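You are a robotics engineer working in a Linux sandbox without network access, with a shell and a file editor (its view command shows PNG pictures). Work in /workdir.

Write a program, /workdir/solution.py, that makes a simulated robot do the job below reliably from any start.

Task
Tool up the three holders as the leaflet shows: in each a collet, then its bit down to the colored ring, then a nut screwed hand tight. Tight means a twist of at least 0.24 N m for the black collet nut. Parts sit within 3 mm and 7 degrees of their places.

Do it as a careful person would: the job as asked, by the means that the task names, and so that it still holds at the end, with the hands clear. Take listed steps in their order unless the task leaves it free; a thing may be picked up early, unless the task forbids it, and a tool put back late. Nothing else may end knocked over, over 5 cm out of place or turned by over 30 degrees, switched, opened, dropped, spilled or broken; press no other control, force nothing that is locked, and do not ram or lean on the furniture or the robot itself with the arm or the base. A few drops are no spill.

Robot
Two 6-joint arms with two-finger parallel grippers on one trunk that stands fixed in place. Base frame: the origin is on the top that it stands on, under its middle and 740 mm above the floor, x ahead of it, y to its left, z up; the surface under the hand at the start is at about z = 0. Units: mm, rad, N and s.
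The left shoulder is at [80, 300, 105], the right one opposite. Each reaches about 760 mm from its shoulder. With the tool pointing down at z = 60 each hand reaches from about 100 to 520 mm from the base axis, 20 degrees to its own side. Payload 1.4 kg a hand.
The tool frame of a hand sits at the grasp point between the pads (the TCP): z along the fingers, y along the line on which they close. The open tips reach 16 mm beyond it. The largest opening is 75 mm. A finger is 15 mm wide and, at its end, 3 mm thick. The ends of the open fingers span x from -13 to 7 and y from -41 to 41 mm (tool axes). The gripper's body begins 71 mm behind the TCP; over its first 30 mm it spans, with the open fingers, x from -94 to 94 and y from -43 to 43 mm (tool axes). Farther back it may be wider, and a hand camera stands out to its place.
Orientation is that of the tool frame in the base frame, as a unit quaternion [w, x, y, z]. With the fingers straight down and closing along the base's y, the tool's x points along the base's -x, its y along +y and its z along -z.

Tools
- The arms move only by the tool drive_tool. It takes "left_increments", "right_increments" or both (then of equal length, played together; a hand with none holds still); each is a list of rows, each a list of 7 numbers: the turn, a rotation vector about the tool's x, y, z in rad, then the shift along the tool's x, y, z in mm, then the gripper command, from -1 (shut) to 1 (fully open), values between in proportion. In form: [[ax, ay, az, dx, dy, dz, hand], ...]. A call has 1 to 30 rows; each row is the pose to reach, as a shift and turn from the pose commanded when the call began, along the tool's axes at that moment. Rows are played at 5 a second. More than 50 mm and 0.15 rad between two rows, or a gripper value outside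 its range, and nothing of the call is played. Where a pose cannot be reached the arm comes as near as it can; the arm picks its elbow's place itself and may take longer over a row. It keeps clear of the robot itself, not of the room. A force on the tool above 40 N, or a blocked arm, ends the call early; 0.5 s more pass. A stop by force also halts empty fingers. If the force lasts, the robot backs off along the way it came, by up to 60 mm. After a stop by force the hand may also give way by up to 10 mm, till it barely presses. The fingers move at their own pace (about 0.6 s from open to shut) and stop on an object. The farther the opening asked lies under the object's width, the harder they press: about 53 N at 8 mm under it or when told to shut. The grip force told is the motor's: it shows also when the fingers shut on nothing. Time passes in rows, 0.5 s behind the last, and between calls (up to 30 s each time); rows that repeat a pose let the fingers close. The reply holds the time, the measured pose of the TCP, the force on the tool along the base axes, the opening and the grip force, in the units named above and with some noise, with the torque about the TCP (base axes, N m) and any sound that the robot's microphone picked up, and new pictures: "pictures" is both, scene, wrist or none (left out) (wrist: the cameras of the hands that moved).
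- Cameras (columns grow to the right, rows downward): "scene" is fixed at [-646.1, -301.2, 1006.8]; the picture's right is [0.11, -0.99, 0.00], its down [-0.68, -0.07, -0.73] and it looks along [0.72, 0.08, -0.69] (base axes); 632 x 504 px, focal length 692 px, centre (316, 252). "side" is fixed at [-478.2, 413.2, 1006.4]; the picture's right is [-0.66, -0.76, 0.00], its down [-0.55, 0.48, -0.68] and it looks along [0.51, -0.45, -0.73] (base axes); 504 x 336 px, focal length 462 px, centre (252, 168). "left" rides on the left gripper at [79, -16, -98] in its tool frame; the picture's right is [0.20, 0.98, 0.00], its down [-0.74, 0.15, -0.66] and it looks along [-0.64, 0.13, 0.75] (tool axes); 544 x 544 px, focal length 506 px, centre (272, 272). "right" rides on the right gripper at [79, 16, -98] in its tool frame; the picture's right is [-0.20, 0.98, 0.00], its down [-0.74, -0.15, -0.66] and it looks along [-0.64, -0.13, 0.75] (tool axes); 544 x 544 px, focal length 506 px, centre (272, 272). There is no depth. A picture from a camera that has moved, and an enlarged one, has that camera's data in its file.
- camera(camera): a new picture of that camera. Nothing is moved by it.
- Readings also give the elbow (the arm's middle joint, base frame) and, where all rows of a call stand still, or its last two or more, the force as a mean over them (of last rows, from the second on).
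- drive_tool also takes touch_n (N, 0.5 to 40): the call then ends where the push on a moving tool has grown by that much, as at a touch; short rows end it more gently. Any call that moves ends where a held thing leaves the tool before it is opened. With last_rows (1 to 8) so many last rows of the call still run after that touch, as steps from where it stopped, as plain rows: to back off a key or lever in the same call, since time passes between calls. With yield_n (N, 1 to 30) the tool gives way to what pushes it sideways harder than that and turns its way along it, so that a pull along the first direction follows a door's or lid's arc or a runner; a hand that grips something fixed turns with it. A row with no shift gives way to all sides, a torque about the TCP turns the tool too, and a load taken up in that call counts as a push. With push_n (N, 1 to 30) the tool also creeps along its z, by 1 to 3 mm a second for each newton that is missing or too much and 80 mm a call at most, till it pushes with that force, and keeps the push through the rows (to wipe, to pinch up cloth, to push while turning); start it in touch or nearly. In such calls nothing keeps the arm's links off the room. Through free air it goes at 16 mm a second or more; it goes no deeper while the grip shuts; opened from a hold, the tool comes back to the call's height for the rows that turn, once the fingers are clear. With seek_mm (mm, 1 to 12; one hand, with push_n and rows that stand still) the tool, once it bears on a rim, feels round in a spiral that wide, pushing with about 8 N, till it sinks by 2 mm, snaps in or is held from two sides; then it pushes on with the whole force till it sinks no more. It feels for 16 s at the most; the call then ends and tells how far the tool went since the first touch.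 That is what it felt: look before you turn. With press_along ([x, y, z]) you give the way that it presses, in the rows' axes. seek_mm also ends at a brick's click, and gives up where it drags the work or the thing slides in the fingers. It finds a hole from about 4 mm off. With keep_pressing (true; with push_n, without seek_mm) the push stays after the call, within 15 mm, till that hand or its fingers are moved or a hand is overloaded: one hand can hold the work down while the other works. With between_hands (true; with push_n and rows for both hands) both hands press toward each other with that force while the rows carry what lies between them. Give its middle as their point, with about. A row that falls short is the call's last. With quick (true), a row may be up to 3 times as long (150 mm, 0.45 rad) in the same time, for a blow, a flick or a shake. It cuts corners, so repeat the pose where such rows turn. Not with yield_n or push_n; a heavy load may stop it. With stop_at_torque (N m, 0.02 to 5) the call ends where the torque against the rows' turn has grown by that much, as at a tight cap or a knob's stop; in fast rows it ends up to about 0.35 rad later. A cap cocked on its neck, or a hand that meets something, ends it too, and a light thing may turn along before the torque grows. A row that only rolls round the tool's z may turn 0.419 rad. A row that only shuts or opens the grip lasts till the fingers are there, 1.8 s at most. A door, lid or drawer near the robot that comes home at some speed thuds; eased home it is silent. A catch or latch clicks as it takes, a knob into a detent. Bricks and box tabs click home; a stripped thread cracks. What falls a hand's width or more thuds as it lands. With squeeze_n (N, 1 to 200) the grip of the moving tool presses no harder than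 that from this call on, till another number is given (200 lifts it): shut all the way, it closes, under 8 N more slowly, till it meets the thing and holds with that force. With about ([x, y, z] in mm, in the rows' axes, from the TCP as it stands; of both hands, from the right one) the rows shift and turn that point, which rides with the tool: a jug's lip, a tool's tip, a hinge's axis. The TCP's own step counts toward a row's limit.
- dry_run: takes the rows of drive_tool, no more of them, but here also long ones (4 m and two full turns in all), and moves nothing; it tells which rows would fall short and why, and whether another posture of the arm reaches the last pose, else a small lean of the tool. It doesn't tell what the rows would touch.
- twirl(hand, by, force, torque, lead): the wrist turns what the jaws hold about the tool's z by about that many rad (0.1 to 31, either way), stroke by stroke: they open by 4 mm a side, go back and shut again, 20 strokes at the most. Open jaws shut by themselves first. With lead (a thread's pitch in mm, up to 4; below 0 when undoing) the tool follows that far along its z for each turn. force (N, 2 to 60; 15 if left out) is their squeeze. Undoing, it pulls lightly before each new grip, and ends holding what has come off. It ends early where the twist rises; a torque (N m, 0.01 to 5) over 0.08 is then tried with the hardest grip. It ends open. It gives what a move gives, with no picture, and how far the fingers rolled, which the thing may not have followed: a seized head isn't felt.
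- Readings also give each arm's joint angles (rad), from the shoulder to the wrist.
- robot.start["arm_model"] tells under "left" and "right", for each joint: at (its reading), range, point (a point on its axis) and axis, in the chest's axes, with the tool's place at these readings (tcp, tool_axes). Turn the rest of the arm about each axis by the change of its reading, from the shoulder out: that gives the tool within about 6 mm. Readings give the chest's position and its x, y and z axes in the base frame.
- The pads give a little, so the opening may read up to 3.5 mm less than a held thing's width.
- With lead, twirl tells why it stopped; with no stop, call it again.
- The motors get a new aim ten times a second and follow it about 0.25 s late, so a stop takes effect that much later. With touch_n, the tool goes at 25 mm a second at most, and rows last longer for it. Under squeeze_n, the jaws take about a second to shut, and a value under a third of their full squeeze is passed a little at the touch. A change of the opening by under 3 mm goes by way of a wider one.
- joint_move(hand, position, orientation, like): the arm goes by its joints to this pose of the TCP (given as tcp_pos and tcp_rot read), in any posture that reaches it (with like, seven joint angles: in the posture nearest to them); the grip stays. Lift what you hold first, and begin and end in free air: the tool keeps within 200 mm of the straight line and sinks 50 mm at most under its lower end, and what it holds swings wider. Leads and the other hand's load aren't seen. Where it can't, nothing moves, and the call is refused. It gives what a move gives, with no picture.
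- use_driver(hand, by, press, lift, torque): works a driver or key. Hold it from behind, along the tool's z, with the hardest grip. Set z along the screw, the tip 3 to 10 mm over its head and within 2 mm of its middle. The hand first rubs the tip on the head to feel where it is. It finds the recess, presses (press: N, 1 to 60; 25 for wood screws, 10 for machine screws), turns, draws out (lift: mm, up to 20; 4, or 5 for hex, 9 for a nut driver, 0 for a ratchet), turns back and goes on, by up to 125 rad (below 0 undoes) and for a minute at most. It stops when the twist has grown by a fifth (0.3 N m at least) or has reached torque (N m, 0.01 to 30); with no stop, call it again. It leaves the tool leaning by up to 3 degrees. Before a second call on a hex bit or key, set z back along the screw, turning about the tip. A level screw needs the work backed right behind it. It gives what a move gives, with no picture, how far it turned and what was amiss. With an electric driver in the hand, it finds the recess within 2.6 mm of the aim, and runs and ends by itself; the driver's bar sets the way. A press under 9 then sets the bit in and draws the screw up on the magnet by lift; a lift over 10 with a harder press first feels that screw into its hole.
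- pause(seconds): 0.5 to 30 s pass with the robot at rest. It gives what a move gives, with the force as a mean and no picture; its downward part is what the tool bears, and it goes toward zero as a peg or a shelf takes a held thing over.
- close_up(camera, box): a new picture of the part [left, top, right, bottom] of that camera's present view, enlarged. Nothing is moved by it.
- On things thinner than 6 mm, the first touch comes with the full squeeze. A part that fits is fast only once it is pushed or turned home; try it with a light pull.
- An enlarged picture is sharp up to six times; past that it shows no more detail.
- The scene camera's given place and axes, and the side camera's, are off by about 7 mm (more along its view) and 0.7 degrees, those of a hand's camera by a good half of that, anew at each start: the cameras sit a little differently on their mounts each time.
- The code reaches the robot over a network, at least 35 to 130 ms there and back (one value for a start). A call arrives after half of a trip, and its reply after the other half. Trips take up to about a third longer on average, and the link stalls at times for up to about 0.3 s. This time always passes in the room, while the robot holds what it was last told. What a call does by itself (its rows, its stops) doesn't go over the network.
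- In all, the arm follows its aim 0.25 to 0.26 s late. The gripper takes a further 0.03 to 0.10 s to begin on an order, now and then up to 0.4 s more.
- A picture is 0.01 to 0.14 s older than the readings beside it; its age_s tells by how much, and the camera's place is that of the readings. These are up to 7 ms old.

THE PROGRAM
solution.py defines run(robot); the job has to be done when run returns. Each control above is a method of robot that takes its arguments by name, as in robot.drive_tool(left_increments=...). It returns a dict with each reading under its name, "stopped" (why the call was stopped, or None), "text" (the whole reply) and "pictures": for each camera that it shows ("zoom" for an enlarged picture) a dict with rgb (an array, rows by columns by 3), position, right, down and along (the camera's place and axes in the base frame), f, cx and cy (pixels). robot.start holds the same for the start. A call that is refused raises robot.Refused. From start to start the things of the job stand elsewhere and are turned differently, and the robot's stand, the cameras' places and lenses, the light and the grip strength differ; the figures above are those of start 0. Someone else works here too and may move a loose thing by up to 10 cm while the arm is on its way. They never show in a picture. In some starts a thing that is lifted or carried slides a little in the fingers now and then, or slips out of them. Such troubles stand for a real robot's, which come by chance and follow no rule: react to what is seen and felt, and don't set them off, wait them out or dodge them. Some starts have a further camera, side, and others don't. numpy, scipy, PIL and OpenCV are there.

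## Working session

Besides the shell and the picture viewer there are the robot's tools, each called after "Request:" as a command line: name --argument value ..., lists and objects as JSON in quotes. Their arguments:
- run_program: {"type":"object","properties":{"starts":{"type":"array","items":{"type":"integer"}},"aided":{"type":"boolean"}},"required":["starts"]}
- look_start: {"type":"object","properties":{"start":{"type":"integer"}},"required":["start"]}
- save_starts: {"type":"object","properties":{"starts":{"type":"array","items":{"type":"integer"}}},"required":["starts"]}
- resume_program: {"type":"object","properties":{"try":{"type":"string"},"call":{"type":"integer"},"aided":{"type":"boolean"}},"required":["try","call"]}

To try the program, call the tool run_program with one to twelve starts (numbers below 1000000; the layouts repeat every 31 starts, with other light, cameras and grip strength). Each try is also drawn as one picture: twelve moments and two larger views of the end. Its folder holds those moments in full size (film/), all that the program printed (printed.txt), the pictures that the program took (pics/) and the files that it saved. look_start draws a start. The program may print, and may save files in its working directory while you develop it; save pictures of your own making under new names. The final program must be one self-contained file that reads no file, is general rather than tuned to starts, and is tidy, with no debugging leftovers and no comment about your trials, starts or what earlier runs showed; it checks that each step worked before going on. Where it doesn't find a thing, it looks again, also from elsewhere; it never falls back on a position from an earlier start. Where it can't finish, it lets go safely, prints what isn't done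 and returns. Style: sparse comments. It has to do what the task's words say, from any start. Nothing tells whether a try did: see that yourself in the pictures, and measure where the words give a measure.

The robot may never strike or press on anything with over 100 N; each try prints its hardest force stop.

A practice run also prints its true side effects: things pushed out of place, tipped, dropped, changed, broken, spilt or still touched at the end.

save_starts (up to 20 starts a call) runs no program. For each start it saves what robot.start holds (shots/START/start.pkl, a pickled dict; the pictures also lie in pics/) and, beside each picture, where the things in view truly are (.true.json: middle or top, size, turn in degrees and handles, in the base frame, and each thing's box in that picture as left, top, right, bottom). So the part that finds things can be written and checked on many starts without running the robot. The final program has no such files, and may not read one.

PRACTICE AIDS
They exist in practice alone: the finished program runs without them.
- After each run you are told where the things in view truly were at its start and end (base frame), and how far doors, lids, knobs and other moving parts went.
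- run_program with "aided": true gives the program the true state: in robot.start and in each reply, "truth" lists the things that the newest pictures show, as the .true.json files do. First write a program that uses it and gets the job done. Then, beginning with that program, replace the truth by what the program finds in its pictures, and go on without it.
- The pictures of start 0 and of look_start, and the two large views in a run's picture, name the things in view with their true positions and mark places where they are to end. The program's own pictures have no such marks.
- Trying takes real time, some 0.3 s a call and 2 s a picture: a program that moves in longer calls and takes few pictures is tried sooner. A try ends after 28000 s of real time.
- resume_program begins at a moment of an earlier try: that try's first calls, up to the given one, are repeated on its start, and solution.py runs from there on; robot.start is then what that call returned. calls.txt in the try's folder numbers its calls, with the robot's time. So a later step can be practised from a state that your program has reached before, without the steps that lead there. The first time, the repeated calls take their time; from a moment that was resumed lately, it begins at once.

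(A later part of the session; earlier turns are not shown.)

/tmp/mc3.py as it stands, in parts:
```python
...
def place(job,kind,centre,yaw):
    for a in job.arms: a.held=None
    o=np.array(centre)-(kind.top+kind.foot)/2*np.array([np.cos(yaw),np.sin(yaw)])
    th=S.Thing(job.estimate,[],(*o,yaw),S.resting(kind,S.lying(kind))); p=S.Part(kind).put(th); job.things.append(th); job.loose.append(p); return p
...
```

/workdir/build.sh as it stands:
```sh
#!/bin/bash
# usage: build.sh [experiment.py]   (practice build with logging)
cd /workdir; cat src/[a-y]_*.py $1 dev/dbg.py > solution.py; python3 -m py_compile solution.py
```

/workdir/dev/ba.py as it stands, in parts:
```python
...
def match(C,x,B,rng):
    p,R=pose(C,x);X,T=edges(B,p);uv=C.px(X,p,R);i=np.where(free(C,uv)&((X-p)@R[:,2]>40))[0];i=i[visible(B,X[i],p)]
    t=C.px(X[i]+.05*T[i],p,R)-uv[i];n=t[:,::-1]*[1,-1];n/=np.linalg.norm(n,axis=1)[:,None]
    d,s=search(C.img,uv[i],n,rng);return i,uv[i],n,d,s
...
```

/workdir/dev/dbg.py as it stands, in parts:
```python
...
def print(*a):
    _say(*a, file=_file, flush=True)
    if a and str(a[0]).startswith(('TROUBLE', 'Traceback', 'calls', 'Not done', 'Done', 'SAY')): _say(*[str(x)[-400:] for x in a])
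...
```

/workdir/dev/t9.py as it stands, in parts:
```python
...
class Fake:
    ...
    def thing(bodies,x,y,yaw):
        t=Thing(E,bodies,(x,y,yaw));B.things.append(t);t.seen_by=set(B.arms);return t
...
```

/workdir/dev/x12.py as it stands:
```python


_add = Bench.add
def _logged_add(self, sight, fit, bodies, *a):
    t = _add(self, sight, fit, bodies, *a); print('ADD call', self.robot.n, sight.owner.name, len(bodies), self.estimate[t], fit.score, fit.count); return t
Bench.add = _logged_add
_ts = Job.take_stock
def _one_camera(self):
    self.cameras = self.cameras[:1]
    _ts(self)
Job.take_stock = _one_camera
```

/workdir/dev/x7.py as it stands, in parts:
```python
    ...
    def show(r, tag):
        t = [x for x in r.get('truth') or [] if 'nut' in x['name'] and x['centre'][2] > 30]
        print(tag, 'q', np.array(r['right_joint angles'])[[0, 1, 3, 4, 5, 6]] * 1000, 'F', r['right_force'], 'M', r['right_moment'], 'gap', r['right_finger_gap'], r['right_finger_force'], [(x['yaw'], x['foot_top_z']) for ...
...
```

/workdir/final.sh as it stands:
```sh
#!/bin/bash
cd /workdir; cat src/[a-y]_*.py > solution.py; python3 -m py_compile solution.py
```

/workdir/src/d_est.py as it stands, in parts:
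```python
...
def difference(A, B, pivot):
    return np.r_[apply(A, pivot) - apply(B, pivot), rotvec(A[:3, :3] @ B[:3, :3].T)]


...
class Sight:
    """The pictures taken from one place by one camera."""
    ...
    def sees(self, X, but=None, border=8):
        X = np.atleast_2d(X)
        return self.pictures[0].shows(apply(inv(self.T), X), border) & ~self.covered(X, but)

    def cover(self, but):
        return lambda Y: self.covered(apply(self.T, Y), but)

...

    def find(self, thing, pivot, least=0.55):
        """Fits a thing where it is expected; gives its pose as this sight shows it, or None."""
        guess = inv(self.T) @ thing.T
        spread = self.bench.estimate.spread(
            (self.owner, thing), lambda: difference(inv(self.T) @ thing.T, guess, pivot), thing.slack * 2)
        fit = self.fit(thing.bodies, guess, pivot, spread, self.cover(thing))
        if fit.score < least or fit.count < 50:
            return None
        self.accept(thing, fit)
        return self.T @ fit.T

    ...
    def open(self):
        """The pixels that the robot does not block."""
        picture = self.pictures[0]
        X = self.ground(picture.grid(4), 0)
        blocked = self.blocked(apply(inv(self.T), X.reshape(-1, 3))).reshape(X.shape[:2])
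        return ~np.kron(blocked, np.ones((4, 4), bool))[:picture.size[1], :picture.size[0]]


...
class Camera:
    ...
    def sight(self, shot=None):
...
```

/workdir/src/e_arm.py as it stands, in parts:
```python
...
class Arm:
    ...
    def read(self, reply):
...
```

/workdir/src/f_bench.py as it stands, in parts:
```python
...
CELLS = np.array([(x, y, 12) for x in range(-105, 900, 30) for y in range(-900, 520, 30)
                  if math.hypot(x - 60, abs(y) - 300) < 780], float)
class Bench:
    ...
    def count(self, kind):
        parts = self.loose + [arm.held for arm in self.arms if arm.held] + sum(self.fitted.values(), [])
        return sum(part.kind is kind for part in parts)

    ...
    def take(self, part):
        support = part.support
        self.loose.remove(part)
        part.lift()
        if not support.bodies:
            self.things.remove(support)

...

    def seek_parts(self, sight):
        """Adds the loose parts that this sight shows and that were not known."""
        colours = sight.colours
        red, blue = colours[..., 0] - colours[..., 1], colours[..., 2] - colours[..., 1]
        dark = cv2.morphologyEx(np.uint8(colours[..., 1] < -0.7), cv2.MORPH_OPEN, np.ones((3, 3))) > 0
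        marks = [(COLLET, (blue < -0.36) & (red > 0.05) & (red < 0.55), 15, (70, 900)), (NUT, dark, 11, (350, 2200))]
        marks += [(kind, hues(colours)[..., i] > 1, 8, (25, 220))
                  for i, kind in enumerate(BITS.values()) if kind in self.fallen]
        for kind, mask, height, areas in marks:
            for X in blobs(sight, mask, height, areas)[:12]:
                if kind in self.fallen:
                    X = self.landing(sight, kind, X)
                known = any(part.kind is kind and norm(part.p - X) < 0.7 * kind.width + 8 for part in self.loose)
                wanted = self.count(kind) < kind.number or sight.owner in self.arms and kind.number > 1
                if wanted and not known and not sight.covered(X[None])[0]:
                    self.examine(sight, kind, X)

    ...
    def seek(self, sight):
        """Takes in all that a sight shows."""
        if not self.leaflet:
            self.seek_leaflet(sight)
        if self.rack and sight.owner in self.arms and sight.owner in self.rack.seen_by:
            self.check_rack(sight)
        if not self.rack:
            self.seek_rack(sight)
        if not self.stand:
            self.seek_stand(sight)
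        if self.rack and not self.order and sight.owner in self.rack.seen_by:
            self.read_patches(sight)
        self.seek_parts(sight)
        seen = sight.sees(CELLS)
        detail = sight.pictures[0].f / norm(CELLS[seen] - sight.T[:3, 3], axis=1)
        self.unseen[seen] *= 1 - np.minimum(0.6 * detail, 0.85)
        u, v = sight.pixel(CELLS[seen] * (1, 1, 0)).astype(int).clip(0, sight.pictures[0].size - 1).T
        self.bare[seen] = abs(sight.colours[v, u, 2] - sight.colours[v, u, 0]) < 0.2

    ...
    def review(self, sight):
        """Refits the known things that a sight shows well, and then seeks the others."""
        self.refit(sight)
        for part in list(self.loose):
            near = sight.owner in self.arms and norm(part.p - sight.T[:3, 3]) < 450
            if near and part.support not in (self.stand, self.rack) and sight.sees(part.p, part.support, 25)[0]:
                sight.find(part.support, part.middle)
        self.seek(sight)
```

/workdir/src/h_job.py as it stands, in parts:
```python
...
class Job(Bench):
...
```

View /workdir/v/t.png

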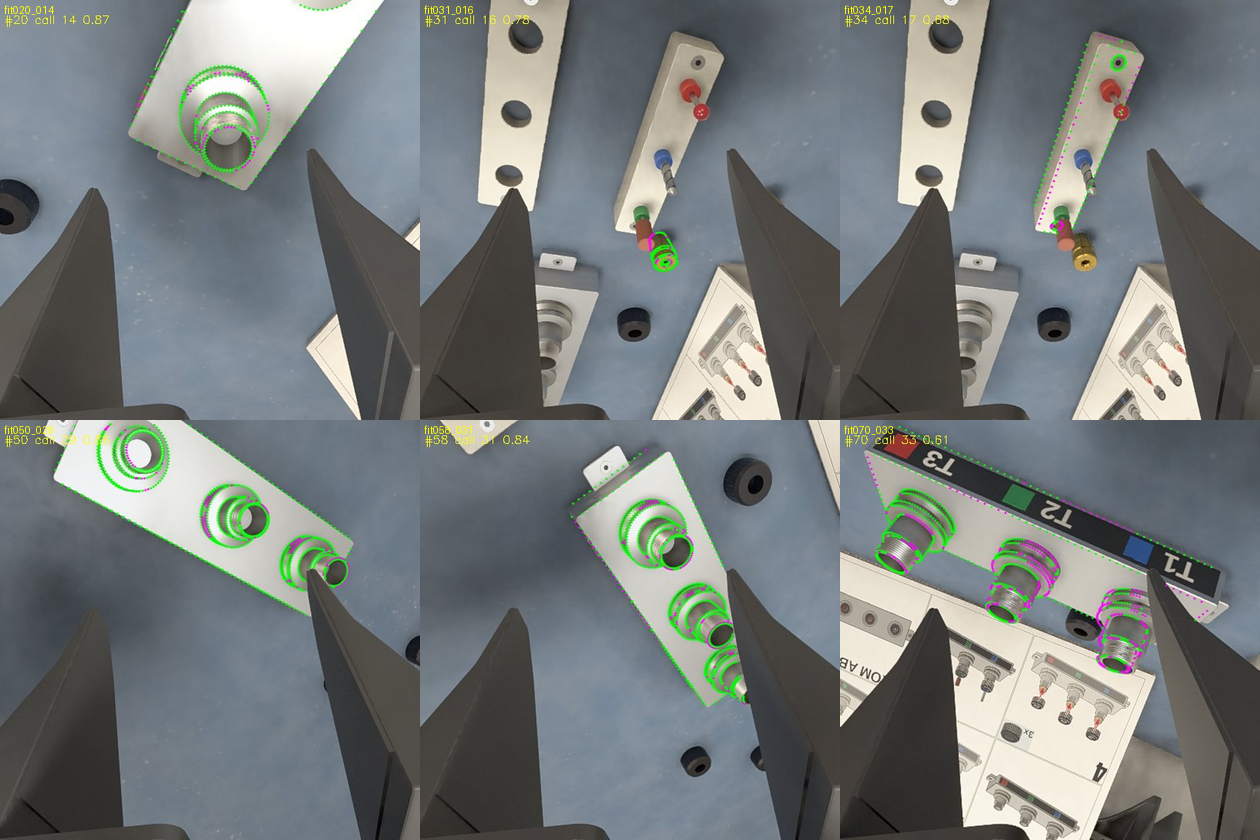

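```bash
cd /workdir; python3 - <<'E'
import glob,re
n=0
for f in sorted(glob.glob('runs/0[2-4]*/log.txt')):
    big=[];small=[]
    for l in open(f):
        m=re.match(r'\s+fit#(\d+) call (\d+) nb=(\d+) score ([\d.]+) n (\d+) moved \[(.*?)\] \[(.*?)\] \|u\| ([\d.]+)',l)
        if not m: continue
        k,c,nb,s,cnt=int(m[1]),int(m[2]),int(m[3]),float(m[4]),int(m[5]); u=float(m[8]); d=sum(float(x)**2 for x in m[6].split())**.5
        if nb>=4 and s>.7 and cnt>600 and u>7: big.append((c,u,round(d)))
        if nb==1 and s>.55 and cnt>50 and d>30: small.append((c,u,round(d),cnt))
    n+=1
    if big or small: print(f[5:-8],'big',big[:5],'small',small[:5])
print(n)
E
```

```text
020_start12 big [] small [(0, 5.9, 41, 411), (0, 6.5, 43, 411)]
020_start39 big [] small [(0, 7.0, 48, 408)]
020_start8 big [] small [(0, 6.2, 43, 379), (0, 5.5, 36, 376), (0, 5.9, 32, 411)]
021_start12 big [] small [(0, 5.9, 41, 411), (0, 6.5, 43, 411)]
021_start8 big [] small [(0, 6.2, 43, 379), (0, 5.5, 36, 376), (0, 5.9, 32, 411), (18, 1.7, 34, 162)]
022_start16 big [] small [(0, 5.6, 38, 299)]
022_start18 big [] small [(0, 6.8, 44, 411)]
022_start27 big [] small [(0, 5.1, 33, 411)]
022_start39 big [] small [(0, 7.4, 51, 408)]
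022_start43 big [] small [(0, 6.7, 47, 404), (0, 5.3, 35, 404)]
023_start17 big [] small [(0, 6.0, 40, 392), (0, 5.4, 37, 355), (0, 6.1, 39, 391)]
023_start19 big [] small [(0, 5.4, 36, 346)]
023_start20 big [] small [(0, 8.0, 51, 346)]
023_start22 big [] small [(0, 6.2, 43, 346), (0, 6.6, 46, 342)]
023_start23 big [] small [(0, 5.5, 37, 330), (0, 5.3, 36, 329)]
023_start24 big [] small [(0, 6.9, 43, 411), (0, 5.9, 33, 411)]
023_start26 big [] small [(0, 7.9, 55, 411), (0, 6.0, 41, 411)]
023_start30 big [] small [(0, 5.8, 40, 411), (0, 6.8, 47, 411)]
023_start33 big [] small [(0, 5.5, 37, 326)]
025_start17 big [] small [(0, 6.0, 40, 392), (0, 5.4, 37, 355), (0, 6.1, 39, 391)]
025_start20 big [] small [(0, 8.0, 51, 346)]
025_start24 big [] small [(0, 6.9, 43, 411), (0, 5.9, 33, 411)]
026_start0 big [] small [(0, 5.6, 38, 411), (0, 5.3, 37, 411), (0, 5.7, 37, 332)]
026_start16 big [] small [(0, 5.6, 38, 299)]
026_start22 big [] small [(0, 6.2, 43, 346), (0, 6.6, 46, 342)]
026_start33 big [] small [(0, 5.5, 37, 326)]
037_start62 big [] small [(0, 5.6, 38, 343), (0, 5.1, 35, 349), (0, 6.1, 40, 343)]
037_start63 big [] small [(0, 5.9, 41, 399)]
037_start65 big [] small [(0, 6.9, 47, 411), (0, 5.1, 34, 411), (0, 6.6, 44, 411)]
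037_start68 big [] small [(0, 6.5, 44, 389)]
037_start69 big [] small [(0, 5.8, 38, 336)]
037_start70 big [] small [(0, 6.7, 47, 411), (0, 6.5, 45, 411)]
037_start71 big [] small [(0, 5.4, 37, 265), (0, 5.2, 34, 265)]
037_start72 big [] small [(0, 6.2, 42, 407), (0, 5.3, 35, 409), (0, 5.1, 34, 407)]
037_start74 big [] small [(0, 7.0, 48, 411), (0, 6.4, 45, 411)]
037_start75 big [] small [(0, 6.1, 39, 336)]
037_start76 big [] small [(0, 6.2, 43, 342), (0, 7.0, 48, 351)]
040_start86 big [] small [(0, 5.7, 39, 411)]
041_start1000 big [] small [(0, 6.3, 43, 411), (0, 5.6, 38, 411)]
041_start1003 big [] small [(0, 7.4, 51, 337)]
041_start1004 big [] small [(0, 6.5, 43, 411)]
041_start1005 big [] small [(0, 6.7, 46, 328), (0, 5.7, 39, 323)]
041_start1006 big [] small [(0, 4.9, 31, 329)]
041_start1007 big [] small [(0, 5.9, 40, 393)]
041_start1008 big [] small [(0, 5.4, 37, 309)]
041_start1009 big [] small [(0, 5.5, 37, 395)]
041_start86 big [] small [(0, 5.7, 39, 411)]
047_start1003 big [] small [(24, 6.5, 45, 339)]
047_start1004 big [] small [(15, 5.6, 39, 324)]
047_start2008 big [] small [(25, 7.0, 46, 287)]
047_start3029 big [] small [(24, 3.3, 39, 171)]
047_start3035 big [] small [(20, 6.2, 42, 275)]
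047_start86 big [] small [(19, 6.2, 43, 302)]
048_start1004 big [] small [(15, 7.1, 48, 320)]
048_start80 big [] small [(21, 6.2, 42, 344)]
049_start1003 big [] small [(0, 7.4, 51, 337)]
049_start1004 big [] small [(0, 6.5, 43, 411)]
049_start2008 big [] small [(0, 5.8, 40, 361), (0, 6.4, 44, 358)]
049_start3029 big [(29, 12.3, 48), (75, 10.8, 17), (88, 9.5, 14), (91, 9.1, 13), (97, 8.7, 12)] small [(0, 5.7, 39, 411), (0, 5.9, 40, 411), (16, 4.2, 49, 227)]
049_start86 big [] small [(0, 5.7, 39, 411)]
87
```

```bash
cd /workdir; python3 - <<'E'
def sub(f,a,b):
    s=open(f).read(); assert s.count(a)==1,(f,a,s.count(a)); open(f,'w').write(s.replace(a,b))
sub('src/d_est.py',"""    def find(self, thing, pivot, least=0.55):
        \"\"\"Fits a thing where it is expected; gives its pose as this sight shows it, or None.\"\"\"
        guess = inv(self.T) @ thing.T
        spread = self.bench.estimate.spread(
            (self.owner, thing), lambda: difference(inv(self.T) @ thing.T, guess, pivot), thing.slack * 2)
        fit = self.fit(thing.bodies, guess, pivot, spread, self.cover(thing))
""","""    def spread(self, thing, pivot):
        \"\"\"How far from its expected pose a thing may show.\"\"\"
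        guess = inv(self.T) @ thing.T
        return self.bench.estimate.spread(
            (self.owner, thing), lambda: difference(inv(self.T) @ thing.T, guess, pivot), thing.slack * 2)

    def find(self, thing, pivot, least=0.55):
        \"\"\"Fits a thing where it is expected; gives its pose as this sight shows it, or None.\"\"\"
        fit = self.fit(thing.bodies, inv(self.T) @ thing.T, pivot, self.spread(thing, pivot), self.cover(thing))
""")
sub('src/f_bench.py',"""sight.sees(part.p, part.support, 25)[0]:
                sight.find(part.support, part.middle)
""","""sight.sees(part.p, part.support, 25)[0]:
                # With more doubt than this, a part might be taken for its like.
                if norm(sight.spread(part.support, part.middle)[:3], axis=1).max() < 15:
                    sight.find(part.support, part.middle)
""")
E
cat >> dev/x12.py <<'E'
_sp = Sight.spread
def _logged_sp(self, thing, pivot):
    s = _sp(self, thing, pivot); m = norm(s[:3], axis=1).max()
    if m > 8: print('      spread', self.owner.name, len(thing.bodies), round(m, 1))
    return s
Sight.spread = _logged_sp
_ts2 = Job.take_stock
def _tell(self):
    _ts2(self); print('STATE', self.estimate[self.arms[0]], self.estimate[self.leaflet], self.estimate[self.rack], self.estimate[self.stand])
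Job.take_stock = _tell
_fin = Job.finish
def _tell2(self):
    print('STATE', self.estimate[self.arms[0]] * np.repeat([100, 1, 100], [12, 3, 6]), self.estimate[self.leaflet], self.estimate[self.rack], self.estimate[self.stand]); _fin(self)
Job.finish = _tell2
E
./build.sh dev/x12.py
```

```text
(no output)
```

Request:
run_program --starts '[3029]' --aided true

```text
start 3029: the program ran to its end; ended at 949 s after 396 calls; force stops 0; side effects: none; picture: runs/050_start3029/film.png
truly, at the start (base frame, mm): spring collet middle [284.0, -36.0, 16.0], turned 28.0 degrees; spring collet middle [290.0, 61.0, 16.0], turned -64.0 degrees; spring collet middle [82.0, 124.0, 16.0], turned 87.0 degrees; blue drill bit middle [191.0, 7.0, 36.0], turned -45.0 degrees; green sanding drum middle [226.0, -28.0, 33.0], turned -45.0 degrees; red ball probe middle [156.0, 42.0, 34.0], turned -45.0 degrees; black collet nut middle [373.0, -112.0, 11.0], turned 18.0 degrees; black collet nut middle [442.0, -441.0, 11.0], turned -89.0 degrees; black collet nut middle [559.0, -450.0, 11.0], turned -36.0 degrees; tooling leaflet middle [569.0, -57.0, 133.0], turned -38.0 degrees
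truly, at the end (base frame, mm): spring collet middle [346.0, -219.0, 72.0], turned 5.0 degrees; spring collet middle [286.0, -159.0, 72.0], turned -88.0 degrees; spring collet middle [406.0, -279.0, 72.0], turned -8.0 degrees; blue drill bit middle [286.0, -159.0, 98.0], turned -120.0 degrees; green sanding drum middle [346.0, -219.0, 95.0], turned 11.0 degrees; red ball probe middle [406.0, -279.0, 96.0], turned 180.0 degrees; black collet nut middle [407.0, -279.0, 81.0], turned -5.0 degrees; black collet nut middle [286.0, -159.0, 81.0], turned -52.0 degrees; black collet nut middle [346.0, -219.0, 81.0], turned -34.0 degrees
TROUBLE advance the nut is out of reach
calls 396 time 949.3
```

```bash
cd /workdir; r=runs/050_start3029; awk '/call 14 /{p=1} p' $r/log.txt | grep -v "settle\|glide\|lower\|stroke\|in hand" | awk '!/fit#/ || ($7>0.6 && $NF>4)' | cut -c1-250 | grep -v "> \(insert\|release\|survey\)\|height" | head -90
```

```text
   fit#19 call 14 nb=1 score 0.84 n 178 moved [-4.58 -8.99 12.61] [ 0.09  0.28 -0.26] |u| 4.1
ADD call 14 scene 0 [ 447.88 -435.58   -0.  ] 0.83707863 178
   fit#20 call 14 nb=4 score 0.87 n 415 moved [ 1.46 -5.6   6.11] [-6.07 -1.19  1.83] |u| 5.5
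   fit#23 call 14 nb=4 score 0.88 n 414 moved [ 12.69 -24.4  -10.25] [-6.04 -0.58  1.05] |u| 6.8
   fit#26 call 14 nb=4 score 0.07 n 1089 moved [ -0.19 -28.93   0.43] [-0.28  0.46 -0.19] |u| 4.5
> look_at call 14 t 0
      spread right 1 17.7
      spread right 1 17.5
ADD call 17 right 3 [181.52  46.83   2.41] 0.70173836 157
ADD call 17 right 0 [369.23 -61.64   0.  ] 0.7909059 166
      spread scene 6 14.6
ADD call 19 scene 4 [ 347.15 -201.54    2.36] 0.8915393 1289
> look_at call 19 t 21
   fit#44 call 20 nb=1 score 0.49 n 21 moved [22.91 -8.31  2.32] [-0.04 -0.04 -0.03] |u| 6.1
> look_at call 20 t 30
   fit#47 call 21 nb=1 score 0.29 n 54 moved [18.51  4.5   0.49] [ 0.01 -0.12 -0.1 ] |u| 4.8
> look_at call 21 t 35
ADD call 22 right 0 [ 556.01 -443.57    0.  ] 0.9253273 164
> look_at call 22 t 40
ADD call 23 right 0 [ 439.75 -435.46   -0.  ] 0.8837302 164
STATE [ 0.01  0.    0.01  0.09 -0.03  0.07 -0.   -0.    0.   -0.    0.   -0.   19.43 -4.42 -0.7   0.   -0.    0.   -0.01 -0.    0.  ] [562.09 -54.74  -0.66] [ 341.83 -216.16    5.51] [184.77   9.82   2.36]
ORDER None [('collet', array([ 75.32, 125.4 ,  15.5 ])), ('collet', array([283.  ,  63.27,  15.5 ])), ('collet', array([279.13, -33.39,  15.5 ])), ('nut', array([ 367.44, -108.55,   10.5 ])), ('green bit', array([220.31, -25.35,  30.5 ])), ('blue bit
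PLAN collet -85 0.002333512679381865 0.0010930828169222417 [283.    63.27  15.5 ] [0. 0. 1.] right [ 8. 60. 36.] None
> pick call 23 t 44
  > look_at call 23 t 44
  > look_at call 24 t 49
  > park call 25 t 56
PLAN collet 0 0.010910248593412258 0.009198985273125583 [278.54 -33.73  15.5 ] [0. 0. 1.] right [ 8. 36. 12.] None
> pick call 49 t 102
PLAN collet 85 0.044089942052097354 0.022270382748029026 [ 73.99 124.81  15.5 ] [0. 0. 1.] right [16. 96.  0.] None
> pick call 69 t 136
  > park call 69 t 136
  > park call 79 t 157
PLAN blue bit -85 0.13747112718624846 0.11707834287880231 [183.81   8.42  30.5 ] [0. 0. 1.] right [ 16. -24.  36.] None
> pick call 92 t 180
PLAN green bit 0 1.4059730403254718 1.4044320682782803 [219.95 -25.93  30.5 ] [0. 0. 1.] right [   8. -180.   12.] None
> pick call 116 t 222
   fit#101 call 117 nb=1 score 0.34 n 106 moved [-19.43  10.95   1.68] [0.08 0.07 0.08] |u| 5.6
PLAN red bit 85 1.1171077886154521 1.0954122004741773 [149.2   44.13  30.5 ] [0. 0. 1.] right [16.  0.  0.] None
> pick call 137 t 262
PLAN nut -85 0.002507939774050749 0.001539384983785882 [ 439.66 -436.81   10.5 ] [0. 0. 1.] right [  8. -24.  36.] None
> pick call 163 t 312
> screw call 189 t 365
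  !! 227 drive_tool stopped in row 10 (right hand): the torque grew by the amount asked; the commanded pose is now the measured one
PLAN nut 0 0.10485643053290142 0.08263677409263195 [ 556.38 -446.2    10.5 ] [0. 0. 1.] right [ 16. -12.  12.] None
> pick call 235 t 521
> screw call 261 t 576
  !! 301 drive_tool stopped in row 10 (right hand): the torque grew by the amount asked; the commanded pose is now the measured one
PLAN nut 85 inf inf [ 368.08 -108.35   10.5 ] [0. 0. 1.] right [   0. -180.    0.] None
> look_at call 313 t 730
PLAN nut 85 inf inf [ 367.58 -108.12   10.5 ] [0. 0. 1.] right [   0. -180.    0.] None
TROUBLE advance the nut is out of reach
> recover call 314 t 737
> look_at call 315 t 742
ADD call 316 right 0 [ 369.35 -108.68    0.  ] 0.9243325 166
PLAN nut 85 0.2542293907764216 0.11501163511895052 [ 369.35 -108.68   10.5 ] [0. 0. 1.] right [16.  0.  0.] None
> pick call 316 t 746
> screw call 344 t 791
  !! 380 drive_tool stopped in row 9 (right hand): the torque grew by the amount asked; the commanded pose is now the measured one
> look_at call 388 t 932
STATE [ 0.11  1.38 -1.31 12.19 -2.96  6.71  0.37  0.54 -0.13 -1.18 -1.04  0.05 22.6  -2.15 -6.72 -0.08 -1.2  -0.07 -0.2  -0.02  0.12] [561.85 -54.63  -0.66] [ 341.78 -216.01    5.5 ] [185.32   9.31   2.37]
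> park call 395 t 938
calls 396 time 949.3
```

```bash
cd /workdir; python3 - <<'E'
def sub(f,a,b):
    s=open(f).read(); assert s.count(a)==1,(f,a,s.count(a)); open(f,'w').write(s.replace(a,b))
sub('src/f_bench.py',"""    def seek_parts(self, sight):
""","""    def merge_parts(self):
        \"\"\"Keeps only the newer of two entries that turn out to lie at one place.\"\"\"
        for older, newer in itertools.combinations(list(self.loose), 2):
            if older.kind is newer.kind and older in self.loose and norm(older.p - newer.p) < older.kind.width - 3:
                self.take(older)

    def seek_parts(self, sight):
""")
sub('src/f_bench.py',"""        self.seek_parts(sight)
        seen = sight.sees(CELLS)
""","""        self.merge_parts()
        self.seek_parts(sight)
        seen = sight.sees(CELLS)
""")
E
./final.sh; awk 'length>120' solution.py; python3 -m pyflakes solution.py 2>&1 | head; grep -n "open(\|pickle\|truth\|imwrite\|start [0-9]" solution.py; wc -l solution.py; cp solution.py old/final_v7.py; rm -rf old/src_v7; cp -r src old/src_v7; python3 -c "print([(s,s%31) for s in range(100,130) if s%31 not in (2,4,5)])"
```

```text
python3.13: No module named pyflakes
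700:    def open(self):
2179 solution.py
[(100, 7), (101, 8), (102, 9), (103, 10), (104, 11), (105, 12), (106, 13), (107, 14), (108, 15), (109, 16), (110, 17), (111, 18), (112, 19), (113, 20), (114, 21), (115, 22), (116, 23), (117, 24), (118, 25), (119, 26), (120, 27), (121, 28), (122, 29), (123, 30), (124, 0), (125, 1), (127, 3)]
```

Request:
run_program --starts '[100,101,102,103,104,105,106,107,108,109,110,111]'

```text
start 100: the program ran to its end; ended at 866 s after 431 calls; force stops 0; side effects: none; picture: runs/051_start100/film.png
truly, at the start (base frame, mm): spring collet middle [113.0, -1.0, 16.0], turned 121.0 degrees; spring collet middle [591.0, -173.0, 16.0], turned -151.0 degrees; spring collet middle [410.0, 30.0, 16.0], turned -45.0 degrees; blue drill bit middle [297.0, 42.0, 36.0], turned -45.0 degrees; green sanding drum middle [332.0, 7.0, 33.0], turned -45.0 degrees; red ball probe middle [262.0, 78.0, 34.0], turned -45.0 degrees; black collet nut middle [375.0, -240.0, 11.0], turned -65.0 degrees; black collet nut middle [622.0, -409.0, 11.0], turned 57.0 degrees; black collet nut middle [465.0, -379.0, 11.0], turned 32.0 degrees; tooling leaflet middle [586.0, 93.0, 133.0], turned -48.0 degrees
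truly, at the end (base frame, mm): spring collet middle [392.0, -124.0, 72.0], turned 37.0 degrees; spring collet middle [512.0, -244.0, 72.0], turned -140.0 degrees; spring collet middle [452.0, -184.0, 72.0], turned -69.0 degrees; blue drill bit middle [392.0, -124.0, 98.0], turned -60.0 degrees; green sanding drum middle [452.0, -184.0, 95.0], turned 0.0 degrees; red ball probe middle [512.0, -244.0, 96.0], turned 180.0 degrees; black collet nut middle [453.0, -184.0, 81.0], turned -100.0 degrees; black collet nut middle [513.0, -244.0, 81.0], turned 51.0 degrees; black collet nut middle [392.0, -124.0, 81.0], turned 47.0 degrees

start 101: the program ran to its end; ended at 945 s after 435 calls; force stops 0; side effects: none; picture: runs/051_start101/film.png
truly, at the start (base frame, mm): spring collet middle [325.0, 123.0, 16.0], turned 78.0 degrees; spring collet middle [563.0, -103.0, 16.0], turned -84.0 degrees; spring collet middle [269.0, 215.0, 16.0], turned -154.0 degrees; blue drill bit middle [297.0, 42.0, 36.0], turned -45.0 degrees; green sanding drum middle [332.0, 7.0, 33.0], turned -45.0 degrees; red ball probe middle [262.0, 78.0, 34.0], turned -45.0 degrees; black collet nut middle [324.0, -221.0, 11.0], turned 44.0 degrees; black collet nut middle [762.0, -541.0, 11.0], turned 108.0 degrees; black collet nut middle [634.0, -260.0, 11.0], turned -31.0 degrees; tooling leaflet middle [626.0, 52.0, 133.0], turned -51.0 degrees
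truly, at the end (base frame, mm): spring collet middle [392.0, -124.0, 73.0], turned 41.0 degrees; spring collet middle [453.0, -184.0, 73.0], turned -63.0 degrees; spring collet middle [512.0, -244.0, 73.0], turned 147.0 degrees; blue drill bit middle [392.0, -124.0, 98.0], turned -59.0 degrees; green sanding drum middle [453.0, -184.0, 95.0], turned 12.0 degrees; red ball probe middle [513.0, -244.0, 96.0], turned -180.0 degrees; black collet nut middle [392.0, -124.0, 81.0], turned 47.0 degrees; black collet nut middle [513.0, -244.0, 81.0], turned 156.0 degrees; black collet nut middle [453.0, -184.0, 81.0], turned -28.0 degrees

start 102: the program ran to its end; ended at 833 s after 405 calls; force stops 0; side effects: none; picture: runs/051_start102/film.png
truly, at the start (base frame, mm): spring collet middle [130.0, 139.0, 16.0], turned 136.0 degrees; spring collet middle [310.0, -163.0, 16.0], turned 83.0 degrees; spring collet middle [226.0, -180.0, 16.0], turned 67.0 degrees; blue drill bit middle [262.0, 78.0, 36.0], turned -45.0 degrees; green sanding drum middle [297.0, 42.0, 33.0], turned -45.0 degrees; red ball probe middle [226.0, 113.0, 34.0], turned -45.0 degrees; black collet nut middle [280.0, -257.0, 11.0], turned 36.0 degrees; black collet nut middle [624.0, -270.0, 11.0], turned -11.0 degrees; black collet nut middle [594.0, -180.0, 11.0], turned 0.0 degrees; tooling leaflet middle [544.0, 124.0, 133.0], turned -39.0 degrees
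truly, at the end (base frame, mm): spring collet middle [418.0, -149.0, 72.0], turned 75.0 degrees; spring collet middle [477.0, -209.0, 72.0], turned 71.0 degrees; spring collet middle [357.0, -89.0, 72.0], turned 67.0 degrees; blue drill bit middle [357.0, -89.0, 98.0], turned -120.0 degrees; green sanding drum middle [417.0, -149.0, 95.0], turned -156.0 degrees; red ball probe middle [477.0, -209.0, 96.0], turned -169.0 degrees; black collet nut middle [357.0, -88.0, 81.0], turned 37.0 degrees; black collet nut middle [417.0, -148.0, 81.0], turned -22.0 degrees; black collet nut middle [477.0, -209.0, 81.0], turned -58.0 degrees

start 103: the program ran to its end; ended at 813 s after 356 calls; force stops 0; side effects: none; picture: runs/051_start103/film.png
truly, at the start (base frame, mm): spring collet middle [55.0, 72.0, 16.0], turned 63.0 degrees; spring collet middle [251.0, -170.0, 16.0], turned 48.0 degrees; spring collet middle [303.0, 66.0, 16.0], turned 115.0 degrees; blue drill bit middle [191.0, 78.0, 36.0], turned -45.0 degrees; green sanding drum middle [226.0, 42.0, 33.0], turned -45.0 degrees; red ball probe middle [156.0, 113.0, 34.0], turned -45.0 degrees; black collet nut middle [522.0, -236.0, 11.0], turned -163.0 degrees; black collet nut middle [373.0, -380.0, 11.0], turned 59.0 degrees; black collet nut middle [439.0, -325.0, 11.0], turned -7.0 degrees; tooling leaflet middle [612.0, -20.0, 133.0], turned -37.0 degrees
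truly, at the end (base frame, mm): spring collet middle [406.0, -209.0, 72.0], turned -8.0 degrees; spring collet middle [346.0, -148.0, 72.0], turned 36.0 degrees; spring collet middle [286.0, -89.0, 72.0], turned 103.0 degrees; blue drill bit middle [287.0, -89.0, 98.0], turned -106.0 degrees; green sanding drum middle [346.0, -148.0, 95.0], turned 27.0 degrees; red ball probe middle [407.0, -209.0, 96.0], turned -168.0 degrees; black collet nut middle [407.0, -209.0, 81.0], turned 160.0 degrees; black collet nut middle [286.0, -88.0, 81.0], turned 98.0 degrees; black collet nut middle [346.0, -148.0, 81.0], turned -11.0 degrees

start 104: the program ran to its end; ended at 822 s after 393 calls; force stops 0; side effects: none; picture: runs/051_start104/film.png
truly, at the start (base frame, mm): spring collet middle [179.0, 134.0, 16.0], turned 173.0 degrees; spring collet middle [229.0, -92.0, 16.0], turned 83.0 degrees; spring collet middle [298.0, 39.0, 16.0], turned 174.0 degrees; blue drill bit middle [226.0, 42.0, 36.0], turned -45.0 degrees; green sanding drum middle [262.0, 7.0, 33.0], turned -45.0 degrees; red ball probe middle [191.0, 78.0, 34.0], turned -45.0 degrees; black collet nut middle [337.0, -339.0, 11.0], turned 24.0 degrees; black collet nut middle [624.0, -365.0, 11.0], turned 52.0 degrees; black collet nut middle [567.0, -225.0, 11.0], turned 99.0 degrees; tooling leaflet middle [634.0, -44.0, 133.0], turned -37.0 degrees
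truly, at the end (base frame, mm): spring collet middle [382.0, -184.0, 72.0], turned 127.0 degrees; spring collet middle [442.0, -245.0, 72.0], turned -36.0 degrees; spring collet middle [321.0, -124.0, 72.0], turned 148.0 degrees; blue drill bit middle [322.0, -123.0, 98.0], turned -120.0 degrees; green sanding drum middle [381.0, -184.0, 95.0], turned 23.0 degrees; red ball probe middle [442.0, -245.0, 96.0], turned -168.0 degrees; black collet nut middle [322.0, -124.0, 81.0], turned 37.0 degrees; black collet nut middle [442.0, -244.0, 81.0], turned 41.0 degrees; black collet nut middle [382.0, -184.0, 81.0], turned 110.0 degrees

start 105: the program ran to its end; ended at 1393 s after 756 calls; force stops 0; side effects: none; picture: runs/051_start105/film.png
truly, at the start (base frame, mm): spring collet middle [64.0, 69.0, 16.0], turned -9.0 degrees; spring collet middle [283.0, 260.0, 16.0], turned 152.0 degrees; spring collet middle [252.0, 141.0, 16.0], turned 175.0 degrees; blue drill bit middle [230.0, 90.0, 36.0], turned 0.0 degrees; green sanding drum middle [280.0, 90.0, 33.0], turned 0.0 degrees; red ball probe middle [180.0, 90.0, 34.0], turned 0.0 degrees; black collet nut middle [398.0, -80.0, 11.0], turned 9.0 degrees; black collet nut middle [557.0, -75.0, 11.0], turned -88.0 degrees; black collet nut middle [758.0, -110.0, 11.0], turned -53.0 degrees; tooling leaflet middle [554.0, 256.0, 133.0], turned 18.0 degrees
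truly, at the end (base frame, mm): spring collet middle [500.0, 40.0, 72.0], turned 75.0 degrees; spring collet middle [585.0, 40.0, 72.0], turned -78.0 degrees; spring collet middle [415.0, 40.0, 72.0], turned 126.0 degrees; blue drill bit middle [414.0, 40.0, 98.0], turned -37.0 degrees; green sanding drum middle [500.0, 40.0, 95.0], turned 36.0 degrees; red ball probe middle [585.0, 40.0, 96.0], turned 36.0 degrees; black collet nut middle [415.0, 40.0, 81.0], turned -2.0 degrees; black collet nut middle [500.0, 40.0, 81.0], turned -100.0 degrees; black collet nut middle [585.0, 40.0, 81.0], turned -40.0 degrees; tooling leaflet middle [554.0, 256.0, 133.0], turned 18.0 degrees

start 106: the program ran to its end; ended at 994 s after 452 calls; force stops 0; side effects: none; picture: runs/051_start106/film.png
truly, at the start (base frame, mm): spring collet middle [349.0, 44.0, 16.0], turned -178.0 degrees; spring collet middle [262.0, -202.0, 16.0], turned -180.0 degrees; spring collet middle [228.0, -227.0, 16.0], turned 145.0 degrees; blue drill bit middle [191.0, 78.0, 36.0], turned -45.0 degrees; green sanding drum middle [226.0, 42.0, 33.0], turned -45.0 degrees; red ball probe middle [156.0, 113.0, 34.0], turned -45.0 degrees; black collet nut middle [422.0, -14.0, 11.0], turned 56.0 degrees; black collet nut middle [387.0, -395.0, 11.0], turned -115.0 degrees; black collet nut middle [553.0, -491.0, 11.0], turned 10.0 degrees; tooling leaflet middle [525.0, 94.0, 133.0], turned -43.0 degrees
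truly, at the end (base frame, mm): spring collet middle [406.0, -208.0, 73.0], turned -44.0 degrees; blue drill bit middle [286.0, -88.0, 98.0], turned -108.0 degrees; green sanding drum middle [346.0, -149.0, 95.0], turned 24.0 degrees; red ball probe middle [406.0, -208.0, 96.0], turned -169.0 degrees; black collet nut middle [346.0, -148.0, 81.0], turned -3.0 degrees; black collet nut middle [286.0, -88.0, 81.0], turned -68.0 degrees; black collet nut middle [407.0, -209.0, 81.0], turned 26.0 degrees

start 107: the program ran to its end; ended at 861 s after 410 calls; force stops 0; side effects: none; picture: runs/051_start107/film.png
truly, at the start (base frame, mm): spring collet middle [164.0, -58.0, 16.0], turned 4.0 degrees; spring collet middle [267.0, -234.0, 16.0], turned 65.0 degrees; spring collet middle [355.0, 65.0, 16.0], turned -47.0 degrees; blue drill bit middle [226.0, 113.0, 36.0], turned -45.0 degrees; green sanding drum middle [262.0, 78.0, 33.0], turned -45.0 degrees; red ball probe middle [191.0, 148.0, 34.0], turned -45.0 degrees; black collet nut middle [384.0, -338.0, 11.0], turned -65.0 degrees; black collet nut middle [634.0, -284.0, 11.0], turned 78.0 degrees; black collet nut middle [647.0, -194.0, 11.0], turned 118.0 degrees; tooling leaflet middle [526.0, 138.0, 133.0], turned -56.0 degrees
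truly, at the end (base frame, mm): spring collet middle [382.0, -113.0, 73.0], turned -41.0 degrees; spring collet middle [321.0, -53.0, 72.0], turned 101.0 degrees; spring collet middle [442.0, -173.0, 73.0], turned -83.0 degrees; blue drill bit middle [321.0, -53.0, 98.0], turned -120.0 degrees; green sanding drum middle [382.0, -113.0, 95.0], turned -155.0 degrees; red ball probe middle [442.0, -173.0, 96.0], turned -168.0 degrees; black collet nut middle [322.0, -53.0, 81.0], turned -27.0 degrees; black collet nut middle [382.0, -113.0, 81.0], turned 78.0 degrees; black collet nut middle [442.0, -173.0, 81.0], turned 95.0 degrees; tooling leaflet middle [526.0, 138.0, 133.0], turned -56.0 degrees

start 108: the program ran to its end; ended at 827 s after 398 calls; force stops 0; side effects: none; picture: runs/051_start108/film.png
truly, at the start (base frame, mm): spring collet middle [166.0, 97.0, 16.0], turned 31.0 degrees; spring collet middle [399.0, 75.0, 16.0], turned -176.0 degrees; spring collet middle [414.0, -29.0, 16.0], turned -161.0 degrees; blue drill bit middle [297.0, 42.0, 36.0], turned -45.0 degrees; green sanding drum middle [332.0, 7.0, 33.0], turned -45.0 degrees; red ball probe middle [262.0, 78.0, 34.0], turned -45.0 degrees; black collet nut middle [405.0, -241.0, 11.0], turned -130.0 degrees; black collet nut middle [375.0, -324.0, 11.0], turned 37.0 degrees; black collet nut middle [487.0, -479.0, 11.0], turned -15.0 degrees; tooling leaflet middle [685.0, -79.0, 133.0], turned -37.0 degrees
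truly, at the end (base frame, mm): spring collet middle [392.0, -124.0, 73.0], turned -16.0 degrees; spring collet middle [513.0, -244.0, 72.0], turned 146.0 degrees; spring collet middle [452.0, -184.0, 72.0], turned 174.0 degrees; blue drill bit middle [392.0, -124.0, 98.0], turned -60.0 degrees; green sanding drum middle [452.0, -184.0, 95.0], turned 0.0 degrees; red ball probe middle [513.0, -243.0, 96.0], turned -180.0 degrees; black collet nut middle [513.0, -244.0, 81.0], turned 160.0 degrees; black collet nut middle [453.0, -184.0, 81.0], turned 37.0 degrees; black collet nut middle [392.0, -124.0, 81.0], turned 6.0 degrees

start 109: the program ran to its end; ended at 1055 s after 565 calls; force stops 0; side effects: none; picture: runs/051_start109/film.png
truly, at the start (base frame, mm): spring collet middle [224.0, -81.0, 16.0], turned -73.0 degrees; spring collet middle [373.0, 145.0, 16.0], turned 145.0 degrees; spring collet middle [255.0, 171.0, 16.0], turned 107.0 degrees; blue drill bit middle [230.0, 90.0, 36.0], turned 0.0 degrees; green sanding drum middle [280.0, 90.0, 33.0], turned 0.0 degrees; red ball probe middle [180.0, 90.0, 34.0], turned 0.0 degrees; black collet nut middle [507.0, 119.0, 11.0], turned 51.0 degrees; black collet nut middle [505.0, -68.0, 11.0], turned -4.0 degrees; black collet nut middle [679.0, -13.0, 11.0], turned 95.0 degrees; tooling leaflet middle [528.0, 348.0, 133.0], turned 0.0 degrees
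truly, at the end (base frame, mm): spring collet middle [500.0, 40.0, 72.0], turned -85.0 degrees; spring collet middle [585.0, 40.0, 72.0], turned 122.0 degrees; spring collet middle [415.0, 40.0, 73.0], turned 83.0 degrees; blue drill bit middle [415.0, 41.0, 98.0], turned -36.0 degrees; green sanding drum middle [500.0, 40.0, 95.0], turned 35.0 degrees; red ball probe middle [585.0, 39.0, 96.0], turned 36.0 degrees; black collet nut middle [500.0, 40.0, 81.0], turned 25.0 degrees; black collet nut middle [415.0, 40.0, 81.0], turned -1.0 degrees; black collet nut middle [585.0, 40.0, 81.0], turned 98.0 degrees; tooling leaflet middle [528.0, 348.0, 133.0], turned 0.0 degrees

start 110: the program ran to its end; ended at 899 s after 431 calls; force stops 0; side effects: none; picture: runs/051_start110/film.png
truly, at the start (base frame, mm): spring collet middle [308.0, 79.0, 16.0], turned 74.0 degrees; spring collet middle [199.0, 165.0, 16.0], turned -100.0 degrees; spring collet middle [428.0, -151.0, 16.0], turned 144.0 degrees; blue drill bit middle [156.0, 42.0, 36.0], turned -45.0 degrees; green sanding drum middle [191.0, 7.0, 33.0], turned -45.0 degrees; red ball probe middle [120.0, 78.0, 34.0], turned -45.0 degrees; black collet nut middle [374.0, -122.0, 11.0], turned -34.0 degrees; black collet nut middle [381.0, -357.0, 11.0], turned -3.0 degrees; black collet nut middle [505.0, -411.0, 11.0], turned -151.0 degrees; tooling leaflet middle [566.0, -51.0, 133.0], turned -38.0 degrees
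truly, at the end (base frame, mm): spring collet middle [311.0, -184.0, 73.0], turned -33.0 degrees; spring collet middle [371.0, -244.0, 72.0], turned -166.0 degrees; spring collet middle [251.0, -124.0, 72.0], turned 156.0 degrees; blue drill bit middle [251.0, -124.0, 98.0], turned -125.0 degrees; green sanding drum middle [311.0, -184.0, 95.0], turned 26.0 degrees; red ball probe middle [371.0, -244.0, 96.0], turned -168.0 degrees; black collet nut middle [371.0, -244.0, 81.0], turned -81.0 degrees; black collet nut middle [251.0, -124.0, 81.0], turned 8.0 degrees; black collet nut middle [311.0, -184.0, 81.0], turned -136.0 degrees

start 111: the program ran to its end; ended at 1074 s after 598 calls; force stops 0; side effects: none; picture: runs/051_start111/film.png
truly, at the start (base frame, mm): spring collet middle [414.0, 21.0, 16.0], turned 133.0 degrees; spring collet middle [278.0, -211.0, 16.0], turned -29.0 degrees; spring collet middle [452.0, -25.0, 16.0], turned 135.0 degrees; blue drill bit middle [262.0, 78.0, 36.0], turned -45.0 degrees; green sanding drum middle [297.0, 42.0, 33.0], turned -45.0 degrees; red ball probe middle [226.0, 113.0, 34.0], turned -45.0 degrees; black collet nut middle [723.0, -485.0, 11.0], turned 23.0 degrees; black collet nut middle [327.0, -185.0, 11.0], turned 171.0 degrees; black collet nut middle [490.0, -371.0, 11.0], turned -162.0 degrees; tooling leaflet middle [587.0, 95.0, 133.0], turned -51.0 degrees
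truly, at the end (base frame, mm): spring collet middle [477.0, -209.0, 72.0], turned 108.0 degrees; blue drill bit middle [357.0, -89.0, 98.0], turned -121.0 degrees; green sanding drum middle [417.0, -148.0, 95.0], turned 11.0 degrees; red ball probe middle [477.0, -208.0, 96.0], turned -169.0 degrees; black collet nut middle [477.0, -209.0, 81.0], turned 5.0 degrees; black collet nut middle [417.0, -148.0, 81.0], turned 164.0 degrees; black collet nut middle [357.0, -88.0, 81.0], turned -135.0 degrees
```

```bash
cd /workdir; cmp solution.py old/final_v7.py && echo same; ls runs/051_start106 | head; sed -n '1,3p;395,402p' runs/051_start106/calls.txt | cut -c1-330; for d in runs/051_*; do echo $d printed:$(wc -c < $d/printed.txt) torque-stops:$(grep -ci "torque grew" $d/calls.txt) left:$(grep -ci "left the\|leaves\|slid\|slip\|thud\|crack" $d/calls.txt); done; cat dev/slip.py | head -30
```

```text
same
calls.txt
film
film.png
pics
printed.txt
solution.py
1 1.2 s close_up
2 1.9 s close_up
3 2.2 s close_up
395 825.4 s drive_tool
396 827.6 s drive_tool
397 827.7 s close_up
398 834.8 s drive_tool
399 837.8 s drive_tool
400 838.8 s drive_tool
401 840.3 s drive_tool
402 846.9 s drive_tool
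runs/051_start100 printed:0 torque-stops:0 left:0
runs/051_start101 printed:0 torque-stops:0 left:0
runs/051_start102 printed:0 torque-stops:0 left:0
runs/051_start103 printed:0 torque-stops:0 left:0
runs/051_start104 printed:0 torque-stops:0 left:0
runs/051_start105 printed:0 torque-stops:0 left:0
runs/051_start106 printed:0 torque-stops:0 left:0
runs/051_start107 printed:0 torque-stops:0 left:0
runs/051_start108 printed:0 torque-stops:0 left:0
runs/051_start109 printed:0 torque-stops:0 left:0
runs/051_start110 printed:0 torque-stops:0 left:0
runs/051_start111 printed:0 torque-stops:0 left:0


# ================================================================ practice-only: lets go of each part once on its way
import random, pickle as _pk, io as _io, os as _os
_rnd = random.Random()
FUSE = (3, 30)
SHARED = dict(enumerate([COLLET, NUT, *BITS.values(), *RACK, *STAND, TRAY]))


def freeze(job, path):
    class P(_pk.Pickler):
        def persistent_id(s, o):
            if o is job.robot: return 'robot'
            if isinstance(o, type) and globals().get(o.__name__) is o and o.__module__ == Job.__module__: return 'class:' + o.__name__
            return next((f'shared:{k}' for k, v in SHARED.items() if v is o), None)
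    P(open(path, 'wb')).dump(job)


def thaw(robot, path):
    class U(_pk.Unpickler):
        def persistent_load(s, k):
            return robot if k == 'robot' else globals()[k[6:]] if k[0] == 'c' else SHARED[int(k[7:])]
    return U(open(path, 'rb')).load()


class Slipper:
    def __init__(s, arm): s.arm = arm
    def __getattr__(s, n): return getattr(s.arm.bench.robot, n)
    def drive_tool(s, **kw):
        arm, robot = s.arm, s.arm.bench.robot
```

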